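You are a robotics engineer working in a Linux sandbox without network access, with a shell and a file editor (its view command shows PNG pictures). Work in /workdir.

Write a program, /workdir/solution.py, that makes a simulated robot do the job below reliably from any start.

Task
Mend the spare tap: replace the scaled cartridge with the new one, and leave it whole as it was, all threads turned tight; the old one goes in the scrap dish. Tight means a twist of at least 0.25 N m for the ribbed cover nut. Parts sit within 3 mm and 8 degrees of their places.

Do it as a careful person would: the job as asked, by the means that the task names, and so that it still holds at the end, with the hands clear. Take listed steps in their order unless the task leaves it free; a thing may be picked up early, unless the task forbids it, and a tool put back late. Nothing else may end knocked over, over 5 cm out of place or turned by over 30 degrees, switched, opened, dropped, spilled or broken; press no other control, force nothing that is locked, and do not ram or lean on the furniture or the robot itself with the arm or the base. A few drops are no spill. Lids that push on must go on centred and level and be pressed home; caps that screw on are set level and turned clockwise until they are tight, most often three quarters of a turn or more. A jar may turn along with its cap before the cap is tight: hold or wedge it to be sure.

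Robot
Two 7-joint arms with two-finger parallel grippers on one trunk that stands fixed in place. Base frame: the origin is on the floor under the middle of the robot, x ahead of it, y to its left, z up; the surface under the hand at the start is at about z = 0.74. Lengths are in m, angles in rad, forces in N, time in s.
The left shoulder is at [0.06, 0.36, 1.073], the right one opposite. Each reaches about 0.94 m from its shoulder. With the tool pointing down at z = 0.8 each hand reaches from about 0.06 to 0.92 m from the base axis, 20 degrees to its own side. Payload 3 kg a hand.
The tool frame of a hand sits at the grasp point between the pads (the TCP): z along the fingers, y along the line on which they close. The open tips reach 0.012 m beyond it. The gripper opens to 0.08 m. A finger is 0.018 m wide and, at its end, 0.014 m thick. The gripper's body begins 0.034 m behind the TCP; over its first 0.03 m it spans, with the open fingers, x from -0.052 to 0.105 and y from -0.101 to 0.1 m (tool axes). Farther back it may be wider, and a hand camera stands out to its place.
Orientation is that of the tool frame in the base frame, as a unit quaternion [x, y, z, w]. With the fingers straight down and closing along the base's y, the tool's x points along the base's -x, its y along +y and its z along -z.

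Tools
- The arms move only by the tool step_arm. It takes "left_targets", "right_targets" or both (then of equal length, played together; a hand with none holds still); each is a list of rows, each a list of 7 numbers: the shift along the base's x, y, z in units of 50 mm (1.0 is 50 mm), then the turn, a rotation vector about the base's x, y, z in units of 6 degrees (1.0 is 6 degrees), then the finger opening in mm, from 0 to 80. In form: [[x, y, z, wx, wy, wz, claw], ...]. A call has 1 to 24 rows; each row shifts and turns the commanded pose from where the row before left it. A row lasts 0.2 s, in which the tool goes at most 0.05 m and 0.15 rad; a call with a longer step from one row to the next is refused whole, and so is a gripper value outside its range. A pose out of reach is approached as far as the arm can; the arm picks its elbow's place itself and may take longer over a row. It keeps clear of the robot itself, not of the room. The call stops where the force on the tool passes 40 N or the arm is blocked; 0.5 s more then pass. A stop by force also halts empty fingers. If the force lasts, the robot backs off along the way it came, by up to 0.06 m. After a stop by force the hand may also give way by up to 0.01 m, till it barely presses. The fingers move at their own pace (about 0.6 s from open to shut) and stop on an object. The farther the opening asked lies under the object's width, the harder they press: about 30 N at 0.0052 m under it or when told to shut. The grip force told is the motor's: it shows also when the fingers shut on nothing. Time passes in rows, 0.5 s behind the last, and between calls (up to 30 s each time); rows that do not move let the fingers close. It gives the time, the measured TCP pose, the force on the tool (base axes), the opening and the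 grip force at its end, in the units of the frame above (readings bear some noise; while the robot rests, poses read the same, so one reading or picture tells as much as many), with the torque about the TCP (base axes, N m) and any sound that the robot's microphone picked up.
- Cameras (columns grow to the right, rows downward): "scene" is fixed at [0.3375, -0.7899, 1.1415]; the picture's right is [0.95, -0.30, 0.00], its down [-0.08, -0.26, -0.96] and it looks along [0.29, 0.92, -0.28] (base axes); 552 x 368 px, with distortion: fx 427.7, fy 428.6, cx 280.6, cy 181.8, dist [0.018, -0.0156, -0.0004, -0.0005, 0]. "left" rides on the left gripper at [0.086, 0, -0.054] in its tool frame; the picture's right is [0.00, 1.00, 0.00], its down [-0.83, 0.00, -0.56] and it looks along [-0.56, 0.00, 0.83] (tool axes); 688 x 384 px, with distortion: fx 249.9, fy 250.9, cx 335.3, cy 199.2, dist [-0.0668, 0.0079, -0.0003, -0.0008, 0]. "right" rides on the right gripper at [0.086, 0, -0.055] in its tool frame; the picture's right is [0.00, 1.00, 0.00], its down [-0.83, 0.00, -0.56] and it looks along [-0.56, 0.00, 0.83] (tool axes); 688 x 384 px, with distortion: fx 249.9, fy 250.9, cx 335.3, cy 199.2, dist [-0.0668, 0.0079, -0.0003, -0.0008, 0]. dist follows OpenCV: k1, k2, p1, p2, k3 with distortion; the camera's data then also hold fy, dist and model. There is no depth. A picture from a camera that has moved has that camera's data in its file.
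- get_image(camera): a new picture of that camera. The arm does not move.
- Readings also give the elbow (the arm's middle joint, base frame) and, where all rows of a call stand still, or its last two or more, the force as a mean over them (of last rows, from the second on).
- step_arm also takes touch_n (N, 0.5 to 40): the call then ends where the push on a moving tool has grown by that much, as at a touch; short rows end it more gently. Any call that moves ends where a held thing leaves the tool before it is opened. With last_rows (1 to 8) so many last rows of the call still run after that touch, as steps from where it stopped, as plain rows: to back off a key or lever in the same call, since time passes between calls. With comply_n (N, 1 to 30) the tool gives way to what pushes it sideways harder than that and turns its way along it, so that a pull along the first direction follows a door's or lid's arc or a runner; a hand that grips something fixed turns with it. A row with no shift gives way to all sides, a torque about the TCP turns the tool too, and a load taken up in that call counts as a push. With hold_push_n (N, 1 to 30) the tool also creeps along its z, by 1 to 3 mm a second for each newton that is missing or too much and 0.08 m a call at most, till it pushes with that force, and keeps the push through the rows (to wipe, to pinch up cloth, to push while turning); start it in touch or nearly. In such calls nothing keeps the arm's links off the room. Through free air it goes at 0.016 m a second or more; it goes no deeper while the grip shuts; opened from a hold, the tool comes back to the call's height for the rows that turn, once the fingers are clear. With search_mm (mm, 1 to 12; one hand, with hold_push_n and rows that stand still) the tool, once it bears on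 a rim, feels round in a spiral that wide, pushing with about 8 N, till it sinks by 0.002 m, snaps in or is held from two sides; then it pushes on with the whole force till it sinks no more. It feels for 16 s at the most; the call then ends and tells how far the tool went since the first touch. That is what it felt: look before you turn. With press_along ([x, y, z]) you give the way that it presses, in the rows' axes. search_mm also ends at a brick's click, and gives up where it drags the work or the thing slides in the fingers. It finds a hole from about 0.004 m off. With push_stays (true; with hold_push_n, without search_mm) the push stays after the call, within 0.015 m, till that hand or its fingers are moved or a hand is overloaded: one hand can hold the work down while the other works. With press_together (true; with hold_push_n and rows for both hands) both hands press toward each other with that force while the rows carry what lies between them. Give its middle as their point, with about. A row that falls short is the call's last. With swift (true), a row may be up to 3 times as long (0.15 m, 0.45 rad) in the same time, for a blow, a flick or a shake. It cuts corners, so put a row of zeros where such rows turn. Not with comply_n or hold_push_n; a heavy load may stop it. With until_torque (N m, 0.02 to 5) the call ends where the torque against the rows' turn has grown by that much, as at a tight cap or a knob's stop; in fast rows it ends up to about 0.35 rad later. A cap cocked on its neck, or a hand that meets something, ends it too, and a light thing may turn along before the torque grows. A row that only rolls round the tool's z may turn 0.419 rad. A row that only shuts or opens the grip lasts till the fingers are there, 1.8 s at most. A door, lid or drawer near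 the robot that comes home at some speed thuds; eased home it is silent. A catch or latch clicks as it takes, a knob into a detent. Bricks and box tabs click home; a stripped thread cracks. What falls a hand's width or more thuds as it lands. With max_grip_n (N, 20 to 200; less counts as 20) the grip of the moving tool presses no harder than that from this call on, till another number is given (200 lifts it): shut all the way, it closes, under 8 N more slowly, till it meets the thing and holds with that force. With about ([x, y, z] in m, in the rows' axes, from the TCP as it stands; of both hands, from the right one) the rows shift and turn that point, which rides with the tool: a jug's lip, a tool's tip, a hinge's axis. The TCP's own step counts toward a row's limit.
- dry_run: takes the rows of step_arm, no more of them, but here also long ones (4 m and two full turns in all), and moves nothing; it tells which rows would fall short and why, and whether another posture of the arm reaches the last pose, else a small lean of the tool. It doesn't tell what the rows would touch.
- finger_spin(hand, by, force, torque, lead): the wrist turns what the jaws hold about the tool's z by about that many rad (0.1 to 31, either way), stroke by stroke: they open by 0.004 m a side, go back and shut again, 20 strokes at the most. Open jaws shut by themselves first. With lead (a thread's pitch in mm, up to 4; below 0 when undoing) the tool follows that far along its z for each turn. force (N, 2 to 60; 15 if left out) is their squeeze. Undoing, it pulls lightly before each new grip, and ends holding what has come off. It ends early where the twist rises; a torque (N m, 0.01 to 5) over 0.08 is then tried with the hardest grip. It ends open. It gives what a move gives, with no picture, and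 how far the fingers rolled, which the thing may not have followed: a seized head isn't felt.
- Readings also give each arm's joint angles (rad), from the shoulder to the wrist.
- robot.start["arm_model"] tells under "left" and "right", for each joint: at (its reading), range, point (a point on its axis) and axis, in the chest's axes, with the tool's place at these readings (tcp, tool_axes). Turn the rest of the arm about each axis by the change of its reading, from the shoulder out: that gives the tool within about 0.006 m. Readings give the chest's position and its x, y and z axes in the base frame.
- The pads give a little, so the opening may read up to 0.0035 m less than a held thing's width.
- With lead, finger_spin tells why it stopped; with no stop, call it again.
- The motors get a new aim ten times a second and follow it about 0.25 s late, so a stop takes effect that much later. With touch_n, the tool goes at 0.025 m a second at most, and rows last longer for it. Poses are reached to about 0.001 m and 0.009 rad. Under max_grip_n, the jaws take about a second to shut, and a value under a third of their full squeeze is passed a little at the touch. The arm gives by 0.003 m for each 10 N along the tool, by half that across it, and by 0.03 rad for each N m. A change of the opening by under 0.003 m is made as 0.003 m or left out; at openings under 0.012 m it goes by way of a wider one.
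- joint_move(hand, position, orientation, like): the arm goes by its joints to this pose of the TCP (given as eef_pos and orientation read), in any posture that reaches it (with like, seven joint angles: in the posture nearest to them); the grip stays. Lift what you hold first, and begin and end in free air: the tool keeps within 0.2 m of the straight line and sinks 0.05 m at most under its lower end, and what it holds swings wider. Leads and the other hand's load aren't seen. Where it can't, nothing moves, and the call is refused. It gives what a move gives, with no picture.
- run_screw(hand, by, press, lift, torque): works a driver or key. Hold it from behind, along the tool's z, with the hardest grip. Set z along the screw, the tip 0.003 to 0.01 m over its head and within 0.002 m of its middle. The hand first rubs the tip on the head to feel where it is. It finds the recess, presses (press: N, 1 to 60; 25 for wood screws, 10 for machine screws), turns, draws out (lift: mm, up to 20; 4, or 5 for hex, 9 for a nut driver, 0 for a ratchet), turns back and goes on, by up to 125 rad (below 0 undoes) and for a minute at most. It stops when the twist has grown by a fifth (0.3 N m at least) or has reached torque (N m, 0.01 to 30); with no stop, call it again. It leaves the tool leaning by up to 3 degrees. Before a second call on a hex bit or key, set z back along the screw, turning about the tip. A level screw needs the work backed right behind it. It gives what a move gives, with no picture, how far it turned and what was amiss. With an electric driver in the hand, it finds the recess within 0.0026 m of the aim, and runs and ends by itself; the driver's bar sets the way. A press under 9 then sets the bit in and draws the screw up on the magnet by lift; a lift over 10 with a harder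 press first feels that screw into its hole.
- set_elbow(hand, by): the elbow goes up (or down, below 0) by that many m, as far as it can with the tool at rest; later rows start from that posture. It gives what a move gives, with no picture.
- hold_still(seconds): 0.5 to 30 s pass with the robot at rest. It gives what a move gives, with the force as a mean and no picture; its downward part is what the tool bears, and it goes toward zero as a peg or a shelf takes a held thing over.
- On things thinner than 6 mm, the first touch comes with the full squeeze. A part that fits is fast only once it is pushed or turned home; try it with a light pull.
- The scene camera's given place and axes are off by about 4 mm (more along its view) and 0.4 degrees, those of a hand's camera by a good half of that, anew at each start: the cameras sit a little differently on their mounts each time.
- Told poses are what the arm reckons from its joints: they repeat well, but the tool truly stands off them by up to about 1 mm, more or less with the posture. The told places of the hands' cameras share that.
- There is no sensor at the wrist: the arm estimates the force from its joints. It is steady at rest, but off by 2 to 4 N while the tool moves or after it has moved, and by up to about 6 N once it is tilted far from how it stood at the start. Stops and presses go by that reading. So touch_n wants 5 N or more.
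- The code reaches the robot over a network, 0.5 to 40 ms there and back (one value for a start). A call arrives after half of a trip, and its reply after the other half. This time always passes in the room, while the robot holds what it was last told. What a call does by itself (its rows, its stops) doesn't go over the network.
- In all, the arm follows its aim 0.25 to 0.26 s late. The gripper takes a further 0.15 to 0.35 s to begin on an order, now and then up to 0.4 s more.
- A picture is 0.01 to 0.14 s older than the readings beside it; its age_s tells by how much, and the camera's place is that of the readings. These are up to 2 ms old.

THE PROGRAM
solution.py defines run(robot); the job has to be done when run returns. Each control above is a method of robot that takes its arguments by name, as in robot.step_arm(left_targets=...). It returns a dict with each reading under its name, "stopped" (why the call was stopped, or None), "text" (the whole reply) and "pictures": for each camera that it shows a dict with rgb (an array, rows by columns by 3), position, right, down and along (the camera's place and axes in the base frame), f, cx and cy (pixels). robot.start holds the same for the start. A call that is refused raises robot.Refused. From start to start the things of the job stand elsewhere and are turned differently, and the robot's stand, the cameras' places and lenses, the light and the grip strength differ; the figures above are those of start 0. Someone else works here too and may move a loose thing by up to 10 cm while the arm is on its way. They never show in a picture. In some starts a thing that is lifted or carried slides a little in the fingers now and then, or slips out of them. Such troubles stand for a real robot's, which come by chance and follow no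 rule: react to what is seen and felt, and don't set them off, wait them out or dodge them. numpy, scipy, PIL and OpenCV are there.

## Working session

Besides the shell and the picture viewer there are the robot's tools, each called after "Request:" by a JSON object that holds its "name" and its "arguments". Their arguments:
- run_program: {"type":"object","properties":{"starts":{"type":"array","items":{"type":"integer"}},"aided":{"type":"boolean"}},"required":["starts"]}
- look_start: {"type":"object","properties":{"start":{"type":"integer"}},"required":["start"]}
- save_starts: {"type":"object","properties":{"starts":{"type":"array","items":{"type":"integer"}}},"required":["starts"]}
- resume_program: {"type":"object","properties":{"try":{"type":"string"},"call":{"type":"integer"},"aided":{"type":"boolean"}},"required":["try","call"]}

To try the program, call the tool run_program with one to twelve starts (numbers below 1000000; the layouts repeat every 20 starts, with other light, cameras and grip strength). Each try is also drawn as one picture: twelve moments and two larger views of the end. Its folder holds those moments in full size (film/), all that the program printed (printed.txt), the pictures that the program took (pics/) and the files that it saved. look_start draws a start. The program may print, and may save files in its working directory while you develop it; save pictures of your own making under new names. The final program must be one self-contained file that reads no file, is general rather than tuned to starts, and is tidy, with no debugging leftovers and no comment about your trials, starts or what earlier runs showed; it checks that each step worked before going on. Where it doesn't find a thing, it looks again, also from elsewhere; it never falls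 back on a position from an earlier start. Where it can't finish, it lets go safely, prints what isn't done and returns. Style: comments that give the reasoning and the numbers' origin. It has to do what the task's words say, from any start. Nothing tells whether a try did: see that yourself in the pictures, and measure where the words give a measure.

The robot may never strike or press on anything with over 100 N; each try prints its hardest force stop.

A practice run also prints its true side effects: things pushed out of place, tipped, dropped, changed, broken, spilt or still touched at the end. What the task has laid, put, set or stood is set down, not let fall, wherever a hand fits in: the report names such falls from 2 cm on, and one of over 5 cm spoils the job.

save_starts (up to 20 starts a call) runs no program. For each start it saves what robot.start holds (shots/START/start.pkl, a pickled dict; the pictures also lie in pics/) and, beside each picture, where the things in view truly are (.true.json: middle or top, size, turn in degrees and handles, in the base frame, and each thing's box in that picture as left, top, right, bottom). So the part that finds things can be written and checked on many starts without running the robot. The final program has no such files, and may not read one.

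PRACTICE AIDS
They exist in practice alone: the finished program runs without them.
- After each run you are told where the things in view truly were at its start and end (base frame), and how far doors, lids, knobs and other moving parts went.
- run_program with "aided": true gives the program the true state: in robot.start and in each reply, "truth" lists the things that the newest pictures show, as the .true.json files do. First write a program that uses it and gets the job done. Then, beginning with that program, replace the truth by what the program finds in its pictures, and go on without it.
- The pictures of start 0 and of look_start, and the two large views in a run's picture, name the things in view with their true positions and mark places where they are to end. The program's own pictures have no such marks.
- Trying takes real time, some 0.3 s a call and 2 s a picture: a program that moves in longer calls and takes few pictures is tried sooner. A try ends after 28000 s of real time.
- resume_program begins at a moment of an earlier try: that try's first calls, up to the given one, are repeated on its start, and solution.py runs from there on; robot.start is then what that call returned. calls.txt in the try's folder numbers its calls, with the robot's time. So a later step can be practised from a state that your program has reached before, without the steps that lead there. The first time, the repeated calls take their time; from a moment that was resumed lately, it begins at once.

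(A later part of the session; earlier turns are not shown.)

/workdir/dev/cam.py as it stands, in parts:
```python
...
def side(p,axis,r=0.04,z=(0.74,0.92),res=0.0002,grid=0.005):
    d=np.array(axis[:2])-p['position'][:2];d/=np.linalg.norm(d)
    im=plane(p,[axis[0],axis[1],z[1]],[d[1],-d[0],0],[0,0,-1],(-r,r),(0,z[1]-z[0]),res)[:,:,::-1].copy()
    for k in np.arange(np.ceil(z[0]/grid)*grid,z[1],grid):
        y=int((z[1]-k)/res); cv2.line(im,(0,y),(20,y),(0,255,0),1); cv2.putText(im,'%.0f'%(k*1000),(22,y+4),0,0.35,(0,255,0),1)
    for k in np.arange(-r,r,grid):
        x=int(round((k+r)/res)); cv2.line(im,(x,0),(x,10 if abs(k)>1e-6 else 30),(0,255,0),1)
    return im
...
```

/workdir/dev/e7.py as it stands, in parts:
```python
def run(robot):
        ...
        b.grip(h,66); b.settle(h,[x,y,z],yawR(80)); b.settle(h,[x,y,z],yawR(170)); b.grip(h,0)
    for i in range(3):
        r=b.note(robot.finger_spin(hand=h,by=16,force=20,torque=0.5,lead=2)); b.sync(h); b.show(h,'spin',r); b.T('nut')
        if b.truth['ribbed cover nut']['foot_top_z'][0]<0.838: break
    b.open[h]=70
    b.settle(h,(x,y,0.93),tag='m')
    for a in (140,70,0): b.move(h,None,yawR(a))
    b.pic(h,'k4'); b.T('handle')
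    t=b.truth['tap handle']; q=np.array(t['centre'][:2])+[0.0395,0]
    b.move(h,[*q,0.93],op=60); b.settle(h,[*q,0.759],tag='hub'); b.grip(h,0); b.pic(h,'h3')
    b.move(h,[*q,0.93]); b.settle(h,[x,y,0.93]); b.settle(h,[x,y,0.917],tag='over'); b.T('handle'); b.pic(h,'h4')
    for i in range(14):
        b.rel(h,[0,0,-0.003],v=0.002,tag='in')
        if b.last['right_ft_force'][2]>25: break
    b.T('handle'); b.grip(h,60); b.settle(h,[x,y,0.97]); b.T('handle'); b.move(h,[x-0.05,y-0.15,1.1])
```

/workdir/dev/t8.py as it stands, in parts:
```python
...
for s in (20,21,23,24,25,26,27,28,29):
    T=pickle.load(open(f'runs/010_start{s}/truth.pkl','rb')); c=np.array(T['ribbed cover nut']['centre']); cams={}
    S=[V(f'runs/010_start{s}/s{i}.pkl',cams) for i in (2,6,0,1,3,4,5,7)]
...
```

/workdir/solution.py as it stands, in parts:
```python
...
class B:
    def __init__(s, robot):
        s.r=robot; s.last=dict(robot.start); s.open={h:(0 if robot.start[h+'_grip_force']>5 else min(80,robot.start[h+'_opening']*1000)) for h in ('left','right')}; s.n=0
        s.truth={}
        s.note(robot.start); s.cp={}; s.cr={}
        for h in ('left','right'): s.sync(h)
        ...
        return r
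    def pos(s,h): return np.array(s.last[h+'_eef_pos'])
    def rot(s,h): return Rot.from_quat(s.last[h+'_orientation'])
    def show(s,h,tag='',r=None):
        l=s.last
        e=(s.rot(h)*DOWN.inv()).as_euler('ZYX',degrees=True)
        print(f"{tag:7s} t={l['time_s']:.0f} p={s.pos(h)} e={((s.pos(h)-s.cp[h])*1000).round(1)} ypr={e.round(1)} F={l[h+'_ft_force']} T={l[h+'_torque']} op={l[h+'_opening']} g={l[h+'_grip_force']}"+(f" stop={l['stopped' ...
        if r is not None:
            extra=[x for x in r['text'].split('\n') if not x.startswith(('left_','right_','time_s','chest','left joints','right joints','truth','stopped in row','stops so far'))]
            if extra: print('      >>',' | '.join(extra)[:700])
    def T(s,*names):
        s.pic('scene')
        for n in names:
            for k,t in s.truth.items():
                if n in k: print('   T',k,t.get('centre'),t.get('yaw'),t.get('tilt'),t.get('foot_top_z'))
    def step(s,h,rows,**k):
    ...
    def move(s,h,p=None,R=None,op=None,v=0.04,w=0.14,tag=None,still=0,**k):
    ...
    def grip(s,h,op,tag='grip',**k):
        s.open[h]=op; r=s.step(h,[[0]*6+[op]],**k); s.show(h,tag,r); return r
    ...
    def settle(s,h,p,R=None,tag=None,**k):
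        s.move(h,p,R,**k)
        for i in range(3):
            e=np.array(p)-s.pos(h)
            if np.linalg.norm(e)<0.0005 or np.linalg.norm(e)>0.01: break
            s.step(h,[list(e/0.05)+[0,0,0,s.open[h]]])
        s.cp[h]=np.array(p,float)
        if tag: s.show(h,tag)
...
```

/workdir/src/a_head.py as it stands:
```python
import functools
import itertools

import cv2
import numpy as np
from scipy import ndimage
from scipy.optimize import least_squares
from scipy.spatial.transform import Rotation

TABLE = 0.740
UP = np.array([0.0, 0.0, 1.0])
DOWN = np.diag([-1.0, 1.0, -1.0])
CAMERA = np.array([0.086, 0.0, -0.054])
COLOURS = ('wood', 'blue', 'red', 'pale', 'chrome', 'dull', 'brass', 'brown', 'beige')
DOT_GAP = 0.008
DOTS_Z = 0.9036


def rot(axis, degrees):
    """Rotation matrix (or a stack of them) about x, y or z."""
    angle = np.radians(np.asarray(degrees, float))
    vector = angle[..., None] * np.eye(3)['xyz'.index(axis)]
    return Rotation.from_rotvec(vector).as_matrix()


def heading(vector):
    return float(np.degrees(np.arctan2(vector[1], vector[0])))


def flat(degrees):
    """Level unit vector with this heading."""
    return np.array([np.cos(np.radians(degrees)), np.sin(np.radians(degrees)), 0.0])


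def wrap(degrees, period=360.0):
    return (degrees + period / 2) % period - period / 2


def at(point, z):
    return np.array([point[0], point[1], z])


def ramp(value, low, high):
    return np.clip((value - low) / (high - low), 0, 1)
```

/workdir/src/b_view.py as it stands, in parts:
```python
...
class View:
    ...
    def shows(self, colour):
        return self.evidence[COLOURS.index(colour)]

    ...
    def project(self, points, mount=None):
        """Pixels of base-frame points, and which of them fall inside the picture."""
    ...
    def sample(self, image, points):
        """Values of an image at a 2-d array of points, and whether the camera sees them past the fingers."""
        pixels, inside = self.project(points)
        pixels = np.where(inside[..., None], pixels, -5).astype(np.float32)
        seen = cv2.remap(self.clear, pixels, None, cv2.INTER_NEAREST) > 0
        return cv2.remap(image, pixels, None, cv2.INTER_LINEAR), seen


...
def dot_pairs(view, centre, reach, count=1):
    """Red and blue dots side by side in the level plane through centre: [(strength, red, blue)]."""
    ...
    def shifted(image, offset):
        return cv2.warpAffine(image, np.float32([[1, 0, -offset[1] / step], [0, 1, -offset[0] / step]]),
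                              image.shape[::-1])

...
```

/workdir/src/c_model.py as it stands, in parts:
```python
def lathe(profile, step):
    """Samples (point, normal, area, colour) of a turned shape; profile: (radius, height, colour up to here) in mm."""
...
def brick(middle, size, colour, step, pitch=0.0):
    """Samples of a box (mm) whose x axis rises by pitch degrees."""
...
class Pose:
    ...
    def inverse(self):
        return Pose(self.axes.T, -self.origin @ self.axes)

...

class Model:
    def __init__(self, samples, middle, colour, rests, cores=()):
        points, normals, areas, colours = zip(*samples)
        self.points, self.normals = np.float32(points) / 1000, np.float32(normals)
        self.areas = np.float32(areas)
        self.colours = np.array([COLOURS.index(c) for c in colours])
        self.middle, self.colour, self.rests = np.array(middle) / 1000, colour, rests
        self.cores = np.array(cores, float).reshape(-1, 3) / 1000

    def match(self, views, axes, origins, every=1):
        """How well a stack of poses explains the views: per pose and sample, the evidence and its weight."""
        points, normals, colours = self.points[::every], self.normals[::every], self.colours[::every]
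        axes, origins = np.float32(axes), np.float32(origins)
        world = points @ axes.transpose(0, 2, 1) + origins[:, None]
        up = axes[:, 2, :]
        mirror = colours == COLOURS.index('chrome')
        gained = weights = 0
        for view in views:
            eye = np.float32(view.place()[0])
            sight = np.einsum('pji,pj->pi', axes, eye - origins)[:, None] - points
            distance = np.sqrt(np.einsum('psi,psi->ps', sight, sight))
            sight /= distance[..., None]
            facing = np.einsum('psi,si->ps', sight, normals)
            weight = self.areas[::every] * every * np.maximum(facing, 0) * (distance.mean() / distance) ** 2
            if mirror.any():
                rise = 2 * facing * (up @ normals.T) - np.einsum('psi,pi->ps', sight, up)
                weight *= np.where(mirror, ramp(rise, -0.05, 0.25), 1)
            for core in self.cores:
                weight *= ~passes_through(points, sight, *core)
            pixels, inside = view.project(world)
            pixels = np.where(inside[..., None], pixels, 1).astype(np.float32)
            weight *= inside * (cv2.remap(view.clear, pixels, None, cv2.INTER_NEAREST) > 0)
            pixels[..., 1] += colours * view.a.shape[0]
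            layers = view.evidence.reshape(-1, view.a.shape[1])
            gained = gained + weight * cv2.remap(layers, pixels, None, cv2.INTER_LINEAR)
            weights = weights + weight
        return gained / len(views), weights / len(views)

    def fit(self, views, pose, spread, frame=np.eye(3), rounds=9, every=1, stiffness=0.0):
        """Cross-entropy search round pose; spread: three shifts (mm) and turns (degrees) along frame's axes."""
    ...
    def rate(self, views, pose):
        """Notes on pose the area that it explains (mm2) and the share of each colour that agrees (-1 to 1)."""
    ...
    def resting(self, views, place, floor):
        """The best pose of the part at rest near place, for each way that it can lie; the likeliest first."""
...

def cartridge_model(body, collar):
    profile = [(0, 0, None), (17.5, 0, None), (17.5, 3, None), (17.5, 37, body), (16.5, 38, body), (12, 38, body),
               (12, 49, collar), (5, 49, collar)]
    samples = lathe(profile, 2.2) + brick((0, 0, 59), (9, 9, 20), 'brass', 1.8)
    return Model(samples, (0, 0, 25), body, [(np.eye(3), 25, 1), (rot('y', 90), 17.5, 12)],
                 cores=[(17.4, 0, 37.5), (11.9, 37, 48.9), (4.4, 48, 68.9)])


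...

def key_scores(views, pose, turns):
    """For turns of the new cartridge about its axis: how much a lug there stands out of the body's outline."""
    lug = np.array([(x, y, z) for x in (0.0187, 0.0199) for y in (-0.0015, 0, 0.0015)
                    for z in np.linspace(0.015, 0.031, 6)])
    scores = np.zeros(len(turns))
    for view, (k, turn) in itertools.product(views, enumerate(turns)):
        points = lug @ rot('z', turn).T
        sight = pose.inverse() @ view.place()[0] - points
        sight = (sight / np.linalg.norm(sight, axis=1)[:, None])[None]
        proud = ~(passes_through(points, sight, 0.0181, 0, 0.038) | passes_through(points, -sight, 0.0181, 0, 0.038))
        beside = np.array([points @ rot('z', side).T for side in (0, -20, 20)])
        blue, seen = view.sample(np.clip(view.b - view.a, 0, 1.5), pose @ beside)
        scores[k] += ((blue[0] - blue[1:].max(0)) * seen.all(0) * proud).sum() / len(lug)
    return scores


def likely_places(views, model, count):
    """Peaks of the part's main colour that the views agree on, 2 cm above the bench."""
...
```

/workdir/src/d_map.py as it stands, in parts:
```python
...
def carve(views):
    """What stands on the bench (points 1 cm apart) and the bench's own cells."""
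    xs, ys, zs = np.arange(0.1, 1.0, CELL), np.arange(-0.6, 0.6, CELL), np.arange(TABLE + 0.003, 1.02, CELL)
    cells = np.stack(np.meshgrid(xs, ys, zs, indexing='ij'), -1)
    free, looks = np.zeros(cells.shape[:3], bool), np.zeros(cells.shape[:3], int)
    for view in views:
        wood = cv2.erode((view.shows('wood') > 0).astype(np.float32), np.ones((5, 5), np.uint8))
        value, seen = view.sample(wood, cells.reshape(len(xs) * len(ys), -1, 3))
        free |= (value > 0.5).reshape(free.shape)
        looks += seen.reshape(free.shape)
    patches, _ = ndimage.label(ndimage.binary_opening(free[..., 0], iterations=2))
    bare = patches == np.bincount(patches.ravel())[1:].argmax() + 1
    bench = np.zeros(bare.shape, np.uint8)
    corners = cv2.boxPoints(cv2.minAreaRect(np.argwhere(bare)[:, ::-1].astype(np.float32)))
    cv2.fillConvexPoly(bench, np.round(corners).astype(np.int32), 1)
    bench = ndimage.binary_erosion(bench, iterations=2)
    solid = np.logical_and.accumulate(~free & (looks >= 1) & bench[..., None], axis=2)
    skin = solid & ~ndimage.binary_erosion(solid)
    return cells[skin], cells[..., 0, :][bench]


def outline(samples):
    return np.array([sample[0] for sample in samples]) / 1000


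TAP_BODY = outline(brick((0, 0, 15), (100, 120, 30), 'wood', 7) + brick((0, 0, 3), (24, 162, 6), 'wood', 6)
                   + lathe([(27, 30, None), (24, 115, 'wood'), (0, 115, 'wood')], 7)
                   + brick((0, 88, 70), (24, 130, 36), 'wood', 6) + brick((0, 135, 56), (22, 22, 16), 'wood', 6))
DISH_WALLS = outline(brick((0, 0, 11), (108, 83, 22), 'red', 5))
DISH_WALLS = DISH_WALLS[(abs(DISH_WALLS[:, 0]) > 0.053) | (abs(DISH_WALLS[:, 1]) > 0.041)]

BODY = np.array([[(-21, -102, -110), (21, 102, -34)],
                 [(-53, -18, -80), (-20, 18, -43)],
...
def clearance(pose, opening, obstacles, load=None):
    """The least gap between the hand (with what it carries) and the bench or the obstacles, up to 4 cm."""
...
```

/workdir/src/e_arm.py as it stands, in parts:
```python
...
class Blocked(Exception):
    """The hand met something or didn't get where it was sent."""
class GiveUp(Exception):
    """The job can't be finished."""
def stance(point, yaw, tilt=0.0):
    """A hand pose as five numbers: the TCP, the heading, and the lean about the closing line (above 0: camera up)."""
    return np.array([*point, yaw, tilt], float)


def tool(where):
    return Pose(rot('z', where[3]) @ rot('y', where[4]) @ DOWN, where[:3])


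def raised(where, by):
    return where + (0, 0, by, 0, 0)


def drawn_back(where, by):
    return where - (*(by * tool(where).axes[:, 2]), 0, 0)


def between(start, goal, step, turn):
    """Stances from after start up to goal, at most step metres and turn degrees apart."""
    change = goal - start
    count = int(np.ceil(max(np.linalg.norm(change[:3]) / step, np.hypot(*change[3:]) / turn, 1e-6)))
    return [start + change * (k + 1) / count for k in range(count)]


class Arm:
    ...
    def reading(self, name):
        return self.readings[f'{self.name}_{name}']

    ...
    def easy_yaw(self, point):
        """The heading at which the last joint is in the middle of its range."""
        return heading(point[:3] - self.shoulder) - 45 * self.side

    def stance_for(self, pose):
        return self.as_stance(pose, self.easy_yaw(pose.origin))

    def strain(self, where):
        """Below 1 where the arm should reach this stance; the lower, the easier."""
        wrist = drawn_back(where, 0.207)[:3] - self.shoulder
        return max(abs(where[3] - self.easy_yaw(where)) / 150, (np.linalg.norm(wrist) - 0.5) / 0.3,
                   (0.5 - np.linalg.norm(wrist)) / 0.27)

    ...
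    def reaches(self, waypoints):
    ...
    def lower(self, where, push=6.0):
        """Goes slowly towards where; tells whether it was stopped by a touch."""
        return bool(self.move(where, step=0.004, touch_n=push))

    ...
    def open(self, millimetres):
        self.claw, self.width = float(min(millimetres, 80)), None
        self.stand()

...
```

```bash
cd /workdir; python - <<'E'
s=open('src/a_head.py').read()
s=s.replace("from scipy.spatial.transform","from scipy.spatial import cKDTree\nfrom scipy.spatial.transform")
open('src/a_head.py','w').write(s)
s=open('src/d_map.py').read()
s=s.replace("wood = cv2.erode((view.shows('wood') > 0).astype(np.float32), np.ones((5, 5), np.uint8))",
"wood = (np.maximum(view.shows('wood'), view.shows('red')) > 0).astype(np.uint8)\n        wood = cv2.erode(cv2.morphologyEx(wood, cv2.MORPH_CLOSE, np.ones((2, 2))), np.ones((5, 5))).astype(np.float32)")
open('src/d_map.py','w').write(s)
s=open('src/c_model.py').read()
a=s.index("class Model:"); b=s.index("    def match")
s=s[:a]+'''class Model:
    def __init__(self, name, samples, middle, colour, rests, enough, cores=(), seat=None, hold=None):
        points, normals, areas, colours = zip(*samples)
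        self.name, self.enough = name, enough
        self.points, self.normals = np.float32(points) / 1000, np.float32(normals)
        self.areas = np.float32(areas)
        self.colours = np.array([COLOURS.index(c) for c in colours])
        self.middle, self.colour, self.rests = np.array(middle) / 1000, colour, rests
        self.cores = np.array(cores, float).reshape(-1, 3) / 1000
        self.seat, self.hold = seat, hold
        self.outline = self.points[::4]

'''+s[b:]
a=s.index("def cartridge_model"); b=s.index("def key_scores")
s=s[:a]+'''def cartridge_model(name, body, collar, enough):
    profile = [(0, 0, None), (17.5, 0, None), (17.5, 3, None), (17.5, 37, body), (16.5, 38, body), (12, 38, body),
               (12, 49, collar), (5, 49, collar)]
    model = Model(name, lathe(profile, 2.2) + brick((0, 0, 59), (9, 9, 20), 'brass', 1.8), (0, 0, 25), body,
                  [(np.eye(3), 25, 1), (rot('y', 90), 17.5, 12)], enough,
                  cores=[(17.4, 0, 37.5), (11.9, 37, 48.9), (4.4, 48, 68.9)], seat=0.0845, hold=(0.063, 0.009))
    model.outline = np.vstack([model.outline, [0.0175 * flat(a) for a in range(0, 360, 15)]])
    return model


def dish_model():
    samples = [((x, y, 22), UP, 12.25, 'red') for x in np.arange(-52.5, 53, 3.5) for y in np.arange(-40.25, 41, 3.5)
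               if np.hypot(max(abs(x) - 43, 0), max(abs(y) - 30.5, 0)) < 11]
    model = Model('scrap dish', samples, (0, 0, 11), 'red', [(np.eye(3), 11, 18)], 0.6)
    walls = outline(brick((0, 0, 11), (108, 83, 22), 'red', 5))
    model.outline = walls[(abs(walls[:, 0]) > 0.053) | (abs(walls[:, 1]) > 0.041)]
    return model


def outline(samples):
    return np.array([sample[0] for sample in samples]) / 1000


NEW = cartridge_model('new cartridge', 'blue', 'pale', 0.28)
OLD = cartridge_model('scaled cartridge', 'brown', 'beige', 0.15)
DISH = dish_model()
NUT = Model('cover nut', lathe([(0, 0, None), (25.5, 0, 'dull'), (25.5, 22, 'chrome'), (23, 29, 'chrome'),
                                (12.5, 29, 'dull'), (0, 29, 'wood')], 2.0), (0, 0, 14.5), 'dull',
            [(np.eye(3), 14.5, 1), (rot('y', 90), 25.5, 12), (rot('y', 180), 14.5, 1)], 0.3,
            seat=0.097, hold=(0.025, 0.051))
HANDLE = Model('handle', lathe([(0, 0, None), (22, 0, 'chrome'), (22, 29, 'chrome'), (20, 31, 'chrome'),
                                (10, 33.6, 'chrome'), (0, 34.4, 'chrome')], 2.5)
               + brick((60, 0, 35), (83, 21, 8), 'chrome', 2.5, 10), (15, 0, 24), 'dull', [(np.eye(3), 24, 24)], 0.4,
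               seat=0.129, hold=(0.019, 0.044))


'''+s[b:]
open('src/c_model.py','w').write(s)
s=open('src/d_map.py').read()
a=s.index("def outline"); b=s.index("TAP_BODY =")
s=s[:a]+s[b:]
a=s.index("DISH_WALLS = outline"); b=s.index("BODY = np.array([[(-21")
s=s[:a]+'\n'+s[b:]
open('src/d_map.py','w').write(s)
s=open('src/b_view.py').read()
s+='''

def sightings(views, near):
    """The pixels of the two dots in each view that shows them near this point."""
    found = [(view, dot_pairs(view, near, 0.02)) for view in views]
    return [(view, view.project(np.array(pairs[0][1:]))[0]) for view, pairs in found if pairs]


def solve_dots(seen, near, camera=None):
    """The dots' middle, the lever's heading and the misfit (pixels). With camera, its mount is solved for as well."""
    first = dot_pairs(seen[0][0], near, 0.02)[0]

    def misfit(x):
        half = flat(x[3] - 90) * DOT_GAP / 2
        mount = x[4:] if camera else None
        off = [(view.project(np.array([x[:3] + half, x[:3] - half]), mount)[0] - pixels).ravel() / 0.5
               for view, pixels in seen]
        trust = [x[4:7] / 0.0025, x[7:] / 0.005, [(x[2] - near[2]) / 0.0005]] if camera else [[(x[2] - near[2]) / 0.01]]
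        return np.concatenate(off + trust)

    extra = 6 if camera else 0
    start = np.r_[(first[1] + first[2]) / 2, heading(first[1] - first[2]) + 90, np.zeros(extra)]
    result = least_squares(misfit, start, loss='soft_l1', x_scale=np.r_[[1e-3] * 3, 1, [2e-3] * extra])
    if camera:
        camera.mount = result.x[4:]
    return result.x[:3], result.x[3], float(np.median(abs(result.fun[:4 * len(seen)]))) * 0.5
'''
open('src/b_view.py','w').write(s)
E
cat > src/f_bench.py <<'E'


TRAVEL = 1.06
SAFE = 0.008


def looking_at(point, yaw, tilt, distance):
    """The stance that shows point above the fingers, 11 degrees over the camera's axis (34 degrees off the tool's)."""
    axes = tool(stance(point, yaw, tilt)).axes
    return stance(point - axes @ (distance * rot('y', -23) @ UP + CAMERA), yaw, tilt)


class Bench:
    """Looking, travelling, picking up and setting down."""

    def __init__(self, robot):
        readings = dict(robot.start)
        self.robot = robot
        self.arms = [Arm(robot, name, readings) for name in ('right', 'left')]
        self.arm = self.main = self.arms[0]
        self.tap = None
        self.parts = {}
        self.fixed, self.cells = np.zeros((0, 3)), np.zeros((0, 3))
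        self.held = self.grasp = None

    def seated(self, model):
        return self.tap.shifted(model.seat * UP)

    def on_tap(self, pose):
        return np.linalg.norm((pose.origin - self.tap.origin)[:2]) < 0.015 and pose.origin[2] > TABLE + 0.06

    def in_dish(self, point):
        return DISH in self.parts and (abs((self.parts[DISH].inverse() @ point)[:2]) < (0.05, 0.038)).all()

    def floor(self, point):
        if (abs((self.tap.inverse() @ point)[:2]) < (0.05, 0.06)).all():
            return TABLE + 0.03
        return TABLE + 0.004 * self.in_dish(point)

    def obstacles(self, but=None):
        points = [pose @ model.outline for model, pose in self.parts.items() if model is not but]
        return np.vstack([self.fixed, *points] + ([self.tap @ TAP_BODY] if self.tap else []))

    def gap(self, stances, obstacles, claw, grasp=None):
        load = None
        if grasp:
            points = grasp @ self.held.outline
            load = (points.min(0), points.max(0))
        return min(clearance(tool(where), claw / 1000, obstacles, load) for where in stances)

    def route(self, goal):
        """Up, across and down, across at the least height that keeps 2 cm from everything."""
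        start, obstacles = self.arm.here, self.obstacles()
        for height in np.arange(max(start[2], goal[2]), TRAVEL + 0.1, 0.015):
            up, over = raised(start, height - start[2]), raised(goal, height - goal[2])
            if self.gap(between(up, over, 0.025, 12), obstacles, self.arm.claw, self.grasp) >= 0.02:
                return [up, over, goal]
        return [raised(start, max(TRAVEL - start[2], 0)), raised(goal, max(TRAVEL - goal[2], 0)), goal]

    def travel(self, goal):
        self.arm.go(*self.route(goal), step=0.03 if self.held else 0.045)

    def park(self, arm):
        home = stance((0.35, 0.55 * arm.side, 1.15), 0)
        here = arm.here
        arm.go(raised(here, max(TRAVEL - here[2], 0)), home, step=0.045)

    def use(self, arm):
        """Only one arm is over the bench at a time."""
        if arm is not self.arm:
            self.park(self.arm)
            self.arm = arm

    def choose(self, options):
        """Of (merit, arm, stances, ...), the best whose stances that arm really reaches."""
        options = [option for option in options if max(map(option[1].strain, option[2])) < 1]
        for option in sorted(options, key=lambda o: 0.01 * max(map(o[1].strain, o[2])) - o[0])[:12]:
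            self.use(option[1])
            if self.arm.reaches(self.route(option[2][0]) + option[2][1:]):
                return option
        return None

    def survey(self, shift=0.0):
        """Eight views from high up, on both sides of the bench, each arm over its own half."""
        views = []
        for arm in sorted(self.arms, key=lambda arm: arm is self.main):
            self.use(arm)
            inner, outer = (0.15, 0.40) if arm.side > 0 else (-0.05, -0.28)
            for x, y, yaw in ((0.38, outer, 0), (0.42, inner, 0), (0.64, inner, 150), (0.66, outer, 170)):
                self.travel(stance((x - shift, y + shift, TRAVEL), -yaw * arm.side, 15))
                views.append(arm.look())
        return views

    def views_of(self, point):
        """Two close views: one from straight above, or as nearly as can be, and one slanting from another side."""
        obstacles, views, taken = self.obstacles(), [], []
        screens = obstacles[np.linalg.norm((obstacles - point)[:, :2], axis=1) > 0.035]
        for tilts in ((23, 8, 38), (-7, 8)):
            options = []
            for arm, turn, tilt, distance in itertools.product(self.arms, range(-120, 121, 30), tilts, (0.19, 0.24, 0.3)):
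                where = looking_at(point, arm.easy_yaw(point) + turn, tilt, distance)
                eye = tool(where) @ CAMERA
                line = (eye - point) / distance
                if any(line @ other > 0.93 for other in taken) or arm.strain(where) > 1:
                    continue
                along = np.clip((screens - point) @ line, 0, distance)
                open_view = min(np.linalg.norm(screens - point - along[:, None] * line, axis=1).min(), 0.035)
                if self.gap([where, raised(where, 0.05)], obstacles, arm.claw) > 0.02:
                    merit = (2 * open_view - 0.1 * distance - 0.0007 * abs(tilt - tilts[0]) + 0.03 * (arm is self.main)
                             - 0.00005 * abs(where[3] - arm.here[3]))
                    options.append((merit, arm, [where], line))
            option = self.choose(options)
            if option:
                self.travel(option[2][0])
                views.append(self.arm.look())
                taken.append(option[3])
        return views

    def candidates(self, views, model, near=None):
        """Poses that the part may have in these views, the likeliest first."""
        places = likely_places(views, model, 40)
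        if near is not None:
            places = [near] + [place for place in places if np.linalg.norm((place - near)[:2]) < 0.13]
        if model is not DISH:
            others = self.obstacles(but=DISH)
            others = cKDTree(others[others[:, 2] < TABLE + 0.06][:, :2]) if len(others) else None
            places = [p for p in places if p is near or not others or others.query(p[:2])[0] > 0.008
                      or self.floor(p) > TABLE + 0.01]
        poses = [model.resting(views, place, self.floor(place) if self.tap else TABLE)[0] for place in places[:14]]
        return sorted(poses, key=lambda pose: -pose.agrees)

    def inspect(self, model, place):
        """Looks closely at a place; the part's pose if it is there or near."""
        for _ in range(3):
            views = self.views_of(at(place, self.floor(place) + 0.025))
            if not views:
                return None
            pose = self.candidates(views, model, place)[0]
            if pose.agrees < 0.5 * model.enough:
                return None
            if np.linalg.norm((pose @ model.middle - place)[:2]) < 0.025:
                pose = self.refine(views, model, pose)
                return pose if pose.agrees >= model.enough else None
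            place = pose @ model.middle
        return None

    def refine(self, views, model, pose):
        cartridge = model in (NEW, OLD)
        if cartridge and pose.lean < 20:
            pose = model.fit(views, pose, (2, 2, 0, 0, 0, 0))
            if model is NEW:
                turns = np.arange(0, 360, 4)
                pose = Pose(pose.axes @ rot('z', turns[key_scores(views, pose, turns).argmax()]), pose.origin)
            return model.fit(views, pose, (0.7, 0.7, 0, 0, 0, 4 if model is NEW else 25))
        pose = model.fit(views, pose, (2, 2, 0, 0, 0, 0 if model is NUT and not 20 < pose.lean < 160 else 4))
        if model is HANDLE and pose.lean < 20:
            dots = pose @ (0, 0, DOTS_Z - TABLE - HANDLE.seat)
            seen = sightings(views, dots)
            if seen:
                pose.origin[:2] = solve_dots(seen, dots)[0][:2]
        return pose

    def find(self, model):
        """Where the part is now: it is looked for where it last was, then all over the bench."""
        last = self.parts.pop(model, None)
        pose = last and self.inspect(model, last @ model.middle)
        for shift in (0.0, 0.04):
            for guess in [] if pose else self.candidates(self.survey(shift), model)[:4]:
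                pose = pose or self.inspect(model, guess @ model.middle)
        if not pose:
            raise GiveUp(f'the {model.name} is nowhere to be seen')
        self.parts[model] = pose
        return pose

    def grasps(self, model, pose):
        """Ways to take an upright part by its stem, rim or hub: (merit, TCP, heading, lean)."""
        point = pose @ (0, 0, model.hold[0])
        if model is NUT:
            turns = [(0, turn) for turn in range(0, 360, 15)]
        elif model is HANDLE:
            turns = [(-0.0004 * abs(off) - 0.004 * (side == 0), side + off) for side in (0, 180) for off in (-25, 0, 25)]
        else:
            turns = [(0, turn) for turn in range(0, 360, 90)]
        return [(merit - 0.0015 * abs(tilt), point, pose.yaw + turn, tilt)
                for merit, turn in turns for tilt in (0, 15, -15, 30, -30, 45)]

    def plan_pick(self, model, pose, grasps, width, suits=None):
        obstacles, options = self.obstacles(but=model), []
        own = pose @ model.outline
        for arm, (merit, point, yaw, tilt) in itertools.product(self.arms, grasps):
            where = stance(point, arm.easy_yaw(point) + wrap(yaw - arm.easy_yaw(point)), tilt)
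            if arm.strain(where) > 1 or clearance(tool(where), 0.2, own) < 0.001:
                continue
            for spare in (22, 10):
                claw, before = width * 1000 + spare, drawn_back(where, 0.07)
                gap = self.gap([where, drawn_back(where, 0.02), drawn_back(where, 0.045), before, raised(before, 0.05)],
                               obstacles, claw)
                bonus = 0.05 * (arm is self.main) + 0.0004 * spare + (suits(arm, where) if suits else 0)
                options.append((merit + bonus + min(gap, 0.025) + 8 * min(gap - SAFE, 0), arm, [before, where], claw))
        return self.choose(options)

    def pick(self, model, pose, option, width):
        """Takes the part as planned and lifts it a little; False if it wasn't there or wasn't caught."""
        _, arm, (before, where), claw = option
        arm.claw = min(claw, 80)
        self.travel(before)
        if not self.on_tap(pose) and model.rate([arm.look()], pose).agrees < 0.3 * model.enough:
            return False
        if arm.lower(where, 8.0) or arm.settle(where) or not arm.grip(width):
            arm.open(claw)
            arm.go(before)
            return False
        self.take(model, pose)
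        return True

    def take(self, model, pose):
        """Notes that the fingers hold this part; shutting has drawn it to their middle."""
        self.held, self.grasp = model, self.arm.pose.inverse() @ pose
        if pose.lean < 20:
            self.grasp.origin[1] = 0
        self.parts.pop(model, None)

    def free_spots(self):
        """Bare places on the bench, well inside its edges: the roomy and near ones first."""
        cells = self.cells[::3]
        room = cKDTree(self.obstacles()[:, :2]).query(cells[:, :2])[0]
        border = np.minimum(cells - self.cells.min(0), self.cells.max(0) - cells)[:, :2].min(1) + 0.02
        merit = np.minimum(np.minimum(room, border), 0.10) - 0.15 * np.linalg.norm((cells - self.arm.here[:3])[:, :2], axis=1)
        spots = []
        for k in np.argsort(-merit)[:600]:
            if all(np.linalg.norm(cells[k] - spot) > 0.035 for _, spot in spots):
                spots.append((merit[k], cells[k]))
        return spots[:12]

    def resting_stance(self, spot, floor, yaw, tilt):
        """The stance in which the held part just touches the floor, its middle over spot."""
        part = tool(stance(np.zeros(3), yaw, tilt)) @ self.grasp
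        origin = spot - part @ self.held.middle
        return stance(at(origin, floor - (part @ self.held.outline)[:, 2].min()), yaw, tilt)

    def set_down(self, spots, floor, tilt):
        """Stands the held part on the best of these spots, with the hand at this lean, and lets go."""
        arm, obstacles, options = self.arm, self.obstacles(), []
        claw = min(arm.width * 1000 + 16, 80)
        for (merit, spot), turn in itertools.product(spots, range(-135, 136, 15)):
            yaw = arm.easy_yaw(spot) + turn
            where = self.resting_stance(spot, floor, yaw, tilt)
            if arm.strain(where) < 0.9:
                load = (tool(where) @ self.grasp) @ self.held.outline[::3]
                gap = min(self.gap([where, raised(where, 0.04), drawn_back(where, 0.05)], obstacles, claw),
                          cKDTree(load[:, :2]).query(obstacles[:, :2])[0].min() + 0.005)
                options.append((merit + min(gap, 0.03) + 8 * min(gap - SAFE, 0) - 0.0001 * abs(yaw - arm.here[3]),
                                arm, [raised(where, 0.02), where]))
        option = self.choose(options)
        if not option:
            return False
        above, where = option[2]
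        self.travel(above)
        arm.lower(raised(where, -0.008))
        self.let_go(claw)
        return True

    def let_go(self, claw):
        arm = self.arm
        self.parts[self.held] = arm.pose @ self.grasp
        self.held = self.grasp = None
        arm.open(claw)
        arm.go(drawn_back(arm.here, 0.06), step=0.02)

    def put_aside(self):
        if not self.set_down(self.free_spots(), TABLE, self.arm.here[4]):
            raise GiveUp(f'there is no room for the {self.held.name}')
E
cat > src/g_job.py <<'E'


class Job(Bench):
    def prepare(self):
        for arm in self.arms:
            self.park(arm)
        for shift in (0.0, 0.04):
            views = self.survey(shift)
            self.fixed, self.cells = carve(views)
            if self.find_tap(views):
                return
        raise GiveUp('the tap is nowhere to be seen')

    def find_tap(self, views):
        pairs = [(strength, (red + blue) / 2, heading(red - blue) + 90) for view in views
                 for strength, red, blue in dot_pairs(view, np.array([0.55, 0.0, DOTS_Z]), 0.3, 3)]
        votes = [sum(s for s, p, y in pairs if np.linalg.norm(p - point) < 0.012 and abs(wrap(y - yaw)) < 30)
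                 for _, point, yaw in pairs]
        if not pairs:
            return False
        _, dots, yaw = pairs[int(np.argmax(votes))]
        self.tap = Pose(rot('z', yaw), at(dots, TABLE))
        fixed, self.fixed = self.fixed, np.zeros((0, 3))
        self.parts = {model: self.seated(model) for model in (OLD, NUT, HANDLE)}
        for model in (DISH, NEW):
            poses = self.candidates(views, model)
            if poses and poses[0].agrees > 0.5 * model.enough:
                self.parts[model] = poses[0]
        if NEW in self.parts:
            fixed = fixed[np.linalg.norm((fixed - self.parts[NEW] @ NEW.middle)[:, :2], axis=1) > 0.034]
        self.fixed = fixed
        places = [at(pose.origin, TABLE + 0.06) for pose in self.parts.values()]
        self.main = min(self.arms, key=lambda arm: max(np.linalg.norm(place - arm.shoulder) for place in places))
        self.use(self.main)
        arm = self.arm
        close = []
        for turn, tilt, distance in ((-90, 20, 0.15), (-90, -10, 0.13), (0, 10, 0.13), (90, 25, 0.2), (90, -5, 0.13)):
            self.travel(looking_at(dots, arm.easy_yaw(dots) - turn * arm.side, tilt, distance))
            close.append(arm.look())
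        seen = sightings(close, dots)
        if len(seen) < 4:
            return False
        dots, yaw, misfit = solve_dots(seen, dots, arm.camera)
        self.tap = Pose(rot('z', yaw), at(dots, TABLE))
        self.parts.update({model: self.seated(model) for model in (OLD, NUT, HANDLE)})
        return misfit < 1.0

    def over_tap(self, z, turn=0.0):
        """The upright stance on the tap's axis, turned from the heading in which the camera is over the lever."""
        return self.main.stance_for(Pose(self.tap.axes @ rot('z', 180 + turn) @ DOWN, at(self.tap.origin, z)))

    def feel_top(self, about, claw=0, push=6.0):
        """Lowers the fingertips (12 mm beyond the TCP) onto the tap; the height of what they meet."""
        arm = self.arm
        arm.claw = claw
        self.travel(self.over_tap(about + 0.012 + 0.045))
        arm.go(self.over_tap(about + 0.012 + 0.045))
        arm.lower(self.over_tap(about + 0.012 - 0.008), push)
        top = arm.height - 0.012
        arm.go(raised(arm.here, 0.03))
        return top

    def lift_off(self, by):
        self.arm.go(raised(self.arm.here, by), step=0.008)

    def take_handle_off(self):
        self.use(self.main)
        arm, hub = self.arm, self.over_tap(self.seated(HANDLE).origin[2] + HANDLE.hold[0])
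        arm.claw = 66
        self.travel(raised(hub, 0.05))
        if arm.lower(hub, 8.0) or arm.settle(hub) or not arm.grip(HANDLE.hold[1]):
            raise Blocked()
        self.take(HANDLE, self.seated(HANDLE))
        self.lift_off(0.04)
        self.put_aside()
        return True

    def centre_on_nut(self):
        """Gripping the fixed nut draws the hand onto its axis along the closing line; three headings fix the axis."""
        arm, lines, reached = self.arm, [], []
        for turn in (180, 90, 0):
            rim = self.over_tap(self.seated(NUT).origin[2] + NUT.hold[0], -turn * arm.side)
            arm.claw = 66
            if not lines:
                self.travel(raised(rim, 0.05))
                arm.lower(rim, 8.0)
            arm.settle(rim)
            if not arm.grip(NUT.hold[1]):
                raise Blocked()
            lines.append(arm.pose.axes[:2, 1])
            reached.append(lines[-1] @ arm.pose.origin[:2])
            arm.open(66)
        self.tap = Pose(self.tap.axes, at(np.linalg.lstsq(np.array(lines), np.array(reached), rcond=None)[0], TABLE))

    def take_nut_off(self):
        self.use(self.main)
        arm = self.arm
        self.nut_top = self.feel_top(self.seated(NUT).origin[2] + 0.029, 30)
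        self.centre_on_nut()
        z, middle = self.seated(NUT).origin[2] + NUT.hold[0], arm.easy_yaw(self.tap.origin)
        for stroke in range(8):
            arm.settle(stance(at(self.tap.origin, z), middle - 100))
            if not arm.grip(NUT.hold[1]):
                raise Blocked()
            z += PITCH * 200 / 360
            end = stance(at(self.tap.origin, z), middle + 100)
            arm.move(end, pressing=True)
            if stroke >= 4:
                arm.move(raised(end, 0.004), step=0.002, pressing=True)
                if arm.height > z + 0.0025:
                    self.take(NUT, arm.pose @ Pose(DOWN, (0, 0, NUT.hold[0])))
                    self.lift_off(self.seated(OLD).origin[2] + 0.069 + NUT.hold[0] + 0.012 - arm.height)
                    self.put_aside()
                    return True
                arm.move(end, step=0.002, pressing=True)
            arm.open(64)
        return False

    def scrap_old(self):
        self.use(self.main)
        arm = self.arm
        self.stem_top = self.feel_top(self.seated(OLD).origin[2] + 0.069)
        dish = self.find(DISH)
        pose = self.seated(OLD)
        option = self.plan_pick(OLD, pose, self.grasps(OLD, pose), OLD.hold[1])
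        if not option or not self.pick(OLD, pose, option, OLD.hold[1]):
            return False
        self.lift_off(0.042)
        spots = [(-0.3 * np.hypot(x, y), dish @ (x, y, 0)) for x in (-0.022, 0, 0.022) for y in (-0.011, 0, 0.011)]
        return self.set_down(spots, TABLE + 0.004, self.arm.here[4])

    def fetch(self, model):
        def suits(arm, where):
            final = arm.stance_for(self.seated(model) @ pose.inverse() @ tool(where))
            return 0 if model is NUT else -0.05 * (arm.strain(final) > 0.85)

        pose = self.find(model)
        option = self.plan_pick(model, pose, self.grasps(model, pose), model.hold[1], suits)
        if not option or not self.pick(model, pose, option, model.hold[1]):
            return False
        self.reference = self.in_hand()
        self.lift_off(0.015)
        return True

    def in_hand(self):
        view = self.arm.look()
        spread = (2, 0.5, 2, 0, 4, 5 if self.held is HANDLE else 0)
        pose = self.held.fit([view], view.hand @ self.grasp, spread, view.hand.axes, rounds=14, stiffness=2.0)
        return view.hand.inverse() @ pose

    def holding_at(self, pose):
        return self.arm.stance_for(pose @ self.grasp.inverse())

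    def seat_new(self):
        if not self.fetch(NEW):
            return False
        arm, home = self.arm, self.holding_at(self.seated(NEW))
        self.travel(raised(home, 0.042))
        self.in_hand()
        arm.settle(raised(home, 0.036), step=0.01)
        arm.lower(raised(home, -0.006), 8.0)
        self.let_go(30)
        return abs(self.feel_top(self.stem_top, push=12) - self.stem_top) < 0.0015

    def screw_nut_on(self):
        if not self.fetch(NUT):
            return False
        arm = self.arm
        middle = arm.easy_yaw(self.tap.origin)
        home = stance(at(self.tap.origin, self.seated(NUT).origin[2] + NUT.hold[0]), middle + 100)
        self.travel(raised(home, 0.07))
        self.in_hand()
        arm.settle(raised(home, 0.04), step=0.01)
        arm.lower(raised(home, -0.002), 6.0)
        z = arm.height
        self.parts[NUT], self.held, self.grasp = self.seated(NUT), None, None
        for _ in range(2):
            z -= PITCH * 200 / 360
            arm.move(stance(at(self.tap.origin, z - 0.001), middle - 100), pressing=True)
            arm.open(64)
            arm.settle(stance(at(self.tap.origin, z), middle + 100))
            arm.grip(NUT.hold[1])
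        arm.width = None
        for _ in range(3):
            reply = arm.note(self.robot.finger_spin(hand=arm.name, by=16, force=20, torque=0.5, lead=PITCH * 1000))
            if 'torque asked for' in (reply['stopped'] or ''):
                break
        arm.open(70)
        arm.go(raised(arm.here, 0.06), step=0.02)
        return abs(self.feel_top(self.nut_top, 30) - self.nut_top) < 0.001

    def press_handle_on(self):
        if not self.fetch(HANDLE):
            return False
        arm, home = self.arm, self.holding_at(self.seated(HANDLE))
        self.travel(raised(home, 0.036))
        self.in_hand()
        arm.settle(raised(home, 0.030), step=0.01)
        arm.lower(raised(home, -0.008), 12.0)
        self.let_go(66)
        top = self.feel_top(DOTS_Z, push=25)
        return abs(top - DOTS_Z) < 0.002

    def mend(self):
        self.prepare()
        for step in (self.take_handle_off, self.take_nut_off, self.scrap_old, self.seat_new, self.screw_nut_on,
                     self.press_handle_on):
            print(step.__name__, step())
        self.park(self.arm)


PITCH = 0.002


def run(robot):
    Job(robot).mend()
E
cat > dev/debug.py <<'E'


# ---------------- development only ----------------
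import pickle as _pk, traceback as _tb, time as _tm
np.set_printoptions(precision=4, suppress=True, linewidth=170)
_S = dict(n=0, truth={}, log=open('log.txt', 'w'), job=None, depth=0, t=0, calls=0)
def LOG(*a):
    print('%4.0f' % _S['t'] + '  ' * _S['depth'], *a, file=_S['log'], flush=True)
def _f(x):
    if isinstance(x, Pose):
        return 'P(%s y%.1f l%.1f%s)' % ((x.origin * 1000).round(1), x.yaw, x.lean, ' ag%.2f ex%.0f %s' % (x.agrees, x.explains, list(x.shares.values())) if hasattr(x, 'agrees') else '')
    if isinstance(x, (Model, Arm)): return x.name
    if isinstance(x, View): return 'V%d' % x.n
    if isinstance(x, np.ndarray): return str(np.r_[x[:3] * 1000, x[3:]].round(1)) if x.shape in ((5,), (3,)) else 'arr%s' % (x.shape,)
    if isinstance(x, (list, tuple)): return '[' + ','.join(map(_f, x[:4])) + (',..' if len(x) > 4 else '') + ']'
    if isinstance(x, float): return '%.4f' % x
    return '' if callable(x) else str(x)
def _truth(name):
    key = {'cover nut': 'ribbed cover nut', 'handle': 'tap handle'}.get(name, name)
    t = _S['truth'].get(key)
    return 'T%s y%s t%s z%s @V%d' % (t.get('centre'), t.get('yaw'), t.get('tilt'), t.get('foot_top_z'), t['n']) if t else ''
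def _wrap(cls, name, quiet=False):
    f = getattr(cls, name)
    def g(self, *a, **k):
        if not quiet: LOG(name + '(' + ', '.join(map(_f, a[:3])) + ')')
        _S['depth'] += 1
        try: r = f(self, *a, **k)
        except Exception as e:
            LOG('!!', name, repr(e)); raise
        finally: _S['depth'] -= 1
        m = next((x for x in a if isinstance(x, Model)), None) or getattr(self, 'held', None)
        extra = ''
        if cls is Arm:
            extra = '@%s F%s T%s op%.1f g%s' % (_f(self.here), self.reading('ft_force'), self.reading('torque')[2], self.opening * 1000, self.reading('grip_force'))
        elif m and name in ('inspect', 'in_hand', 'find'):
            extra = _truth(m.name) + (' hand ' + _f(self.arm.here) + ' grasp ' + _f(self.grasp) if name == 'in_hand' else '')
        if r is not None or quiet: LOG((name + '(' + ', '.join(map(_f, a[:2])) + ')' if quiet else '') + ' ->', _f(r), extra)
        return r
    setattr(cls, name, g)
for _n in 'find inspect survey pick set_down find_tap fetch take_handle_off take_nut_off scrap_old seat_new screw_nut_on press_handle_on tip_up recover'.split():
    if hasattr(Job, _n): _wrap(Job, _n)
for _n in 'feel_top in_hand plan_pick centre_on_nut candidates'.split():
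    if hasattr(Job, _n): _wrap(Job, _n, True)
for _n in ('lower', 'grip'): _wrap(Arm, _n, True)
_note, _look = Arm.note, Arm.look
def note(self, reply):
    _S['t'] = reply.get('time_s', _S['t']); _S['calls'] += 1
    for line in reply['text'].split('\n'):
        if line.startswith(('heard', 'fingers rolled')): LOG('  <<', line)
    if reply['stopped'] and 'touch' not in reply['stopped']: LOG('  << stopped', reply['stopped'][:110], reply.get(self.name + '_eef_pos'))
    t = reply.get('truth')
    for x in (t.get('things', []) if isinstance(t, dict) else t) or []:
        if 'centre' in x: _S['truth'][x['name']] = dict(x, n=_S['n'])
    return _note(self, reply)
def look(self):
    v = _look(self); v.n = _S['n']; _S['n'] += 1
    p = dict(v.picture); rgb = p.pop('rgb'); job = _S['job']
    cv2.imwrite('V%03d.png' % v.n, rgb[:, :, ::-1])
    pl = lambda q: (q.axes, q.origin) if q else None
    _pk.dump(dict(p=p, side=self.name, hand=pl(v.hand), opening=self.opening, holding=v.holding, mount=self.camera.mount, wood=self.camera.wood,
                  truth={k: t for k, t in _S['truth'].items() if t['n'] == v.n}, tap=pl(job.tap), grasp=pl(job.grasp), held=job.held and job.held.name), open('V%03d.pkl' % v.n, 'wb'))
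    return v
Arm.note, Arm.look = note, look
_init = Job.__init__
def init(self, robot): _S['job'] = self; _init(self, robot)
Job.__init__ = init
_run = run
def run(robot):
    t0 = _tm.time()
    try: _run(robot)
    except Exception:
        LOG(_tb.format_exc()); print(_tb.format_exc()[-500:])
    job = _S['job']
    _pk.dump((job.fixed, job.cells), open('map.pkl', 'wb'))
    LOG('END tap', _f(job.tap), job.main.name, 'mount', job.main.camera.mount, 'pics', _S['n'], 'real %.0f' % (_tm.time() - t0), 'cpu %.0f' % _tm.process_time())
E
cat > mk.sh <<'E'
#!/bin/bash
cd /workdir; cat src/[a-z]_*.py > solution.py
[ "$1" != clean ] && cat dev/debug.py $1 >> solution.py
python -m py_compile solution.py && wc -l solution.py
E
chmod +x mk.sh; ./mk.sh
```

```text
1199 solution.py
```

Request:
{"name": "run_program", "arguments": {"starts": [41], "aided": true}}

```text
start 41: the program ran to its end; ended at 485 s after 248 calls; force stops 0; side effects: none; picture: runs/013_start41/film.png
truly, at the start (base frame, m): new cartridge middle [0.566, 0.173, 0.774], turned -93.0 degrees; ribbed cover nut middle [0.468, 0.074, 0.852], turned -90.0 degrees; tap handle middle [0.429, 0.074, 0.892], turned -90.0 degrees; scrap dish top [0.324, 0.173, 0.744], turned 143.0 degrees; filter housing middle [0.503, 0.369, 0.8], turned 90.0 degrees; filter housing middle [0.573, 0.459, 0.8], turned 90.0 degrees; filter housing middle [0.453, 0.459, 0.8], turned 90.0 degrees; swan-neck spout middle [0.3, 0.436, 0.833], turned -90.0 degrees; leaflet middle [0.725, 0.191, 0.873], turned -85.0 degrees; inlet elbow middle [0.336, 0.486, 0.769], turned -90.0 degrees
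truly, at the end (base frame, m): ribbed cover nut middle [0.468, 0.074, 0.852], turned 107.0 degrees; tap handle middle [0.429, 0.074, 0.892], turned -90.0 degrees; scaled cartridge middle [0.322, 0.173, 0.778], turned -95.0 degrees; scrap dish top [0.324, 0.173, 0.744], turned 143.0 degrees; swan-neck spout middle [0.3, 0.436, 0.833], turned -90.0 degrees; filter housing middle [0.453, 0.459, 0.8], turned 90.0 degrees; inlet elbow middle [0.336, 0.486, 0.769], turned -90.0 degrees; flow knob middle [0.328, 0.629, 0.75], turned 90.0 degrees; red tea towel middle [0.478, -0.514, 0.763], its own corners [[0.444, -0.43, 0.741], [0.385, -0.519, 0.742], [0.445, -0.635, 0.754], [0.613, -0.434, 0.741]], 19% lying open; fitting stand middle [0.328, 0.484, 0.752], turned -90.0 degrees; filter housing middle [0.503, 0.369, 0.8], turned 90.0 degrees; filter housing middle [0.573, 0.459, 0.8], turned 90.0 degrees; sealing ring middle [0.328, 0.766, 0.758], turned 90.0 degrees
g True
g True
g True
g True
g True
g True
```

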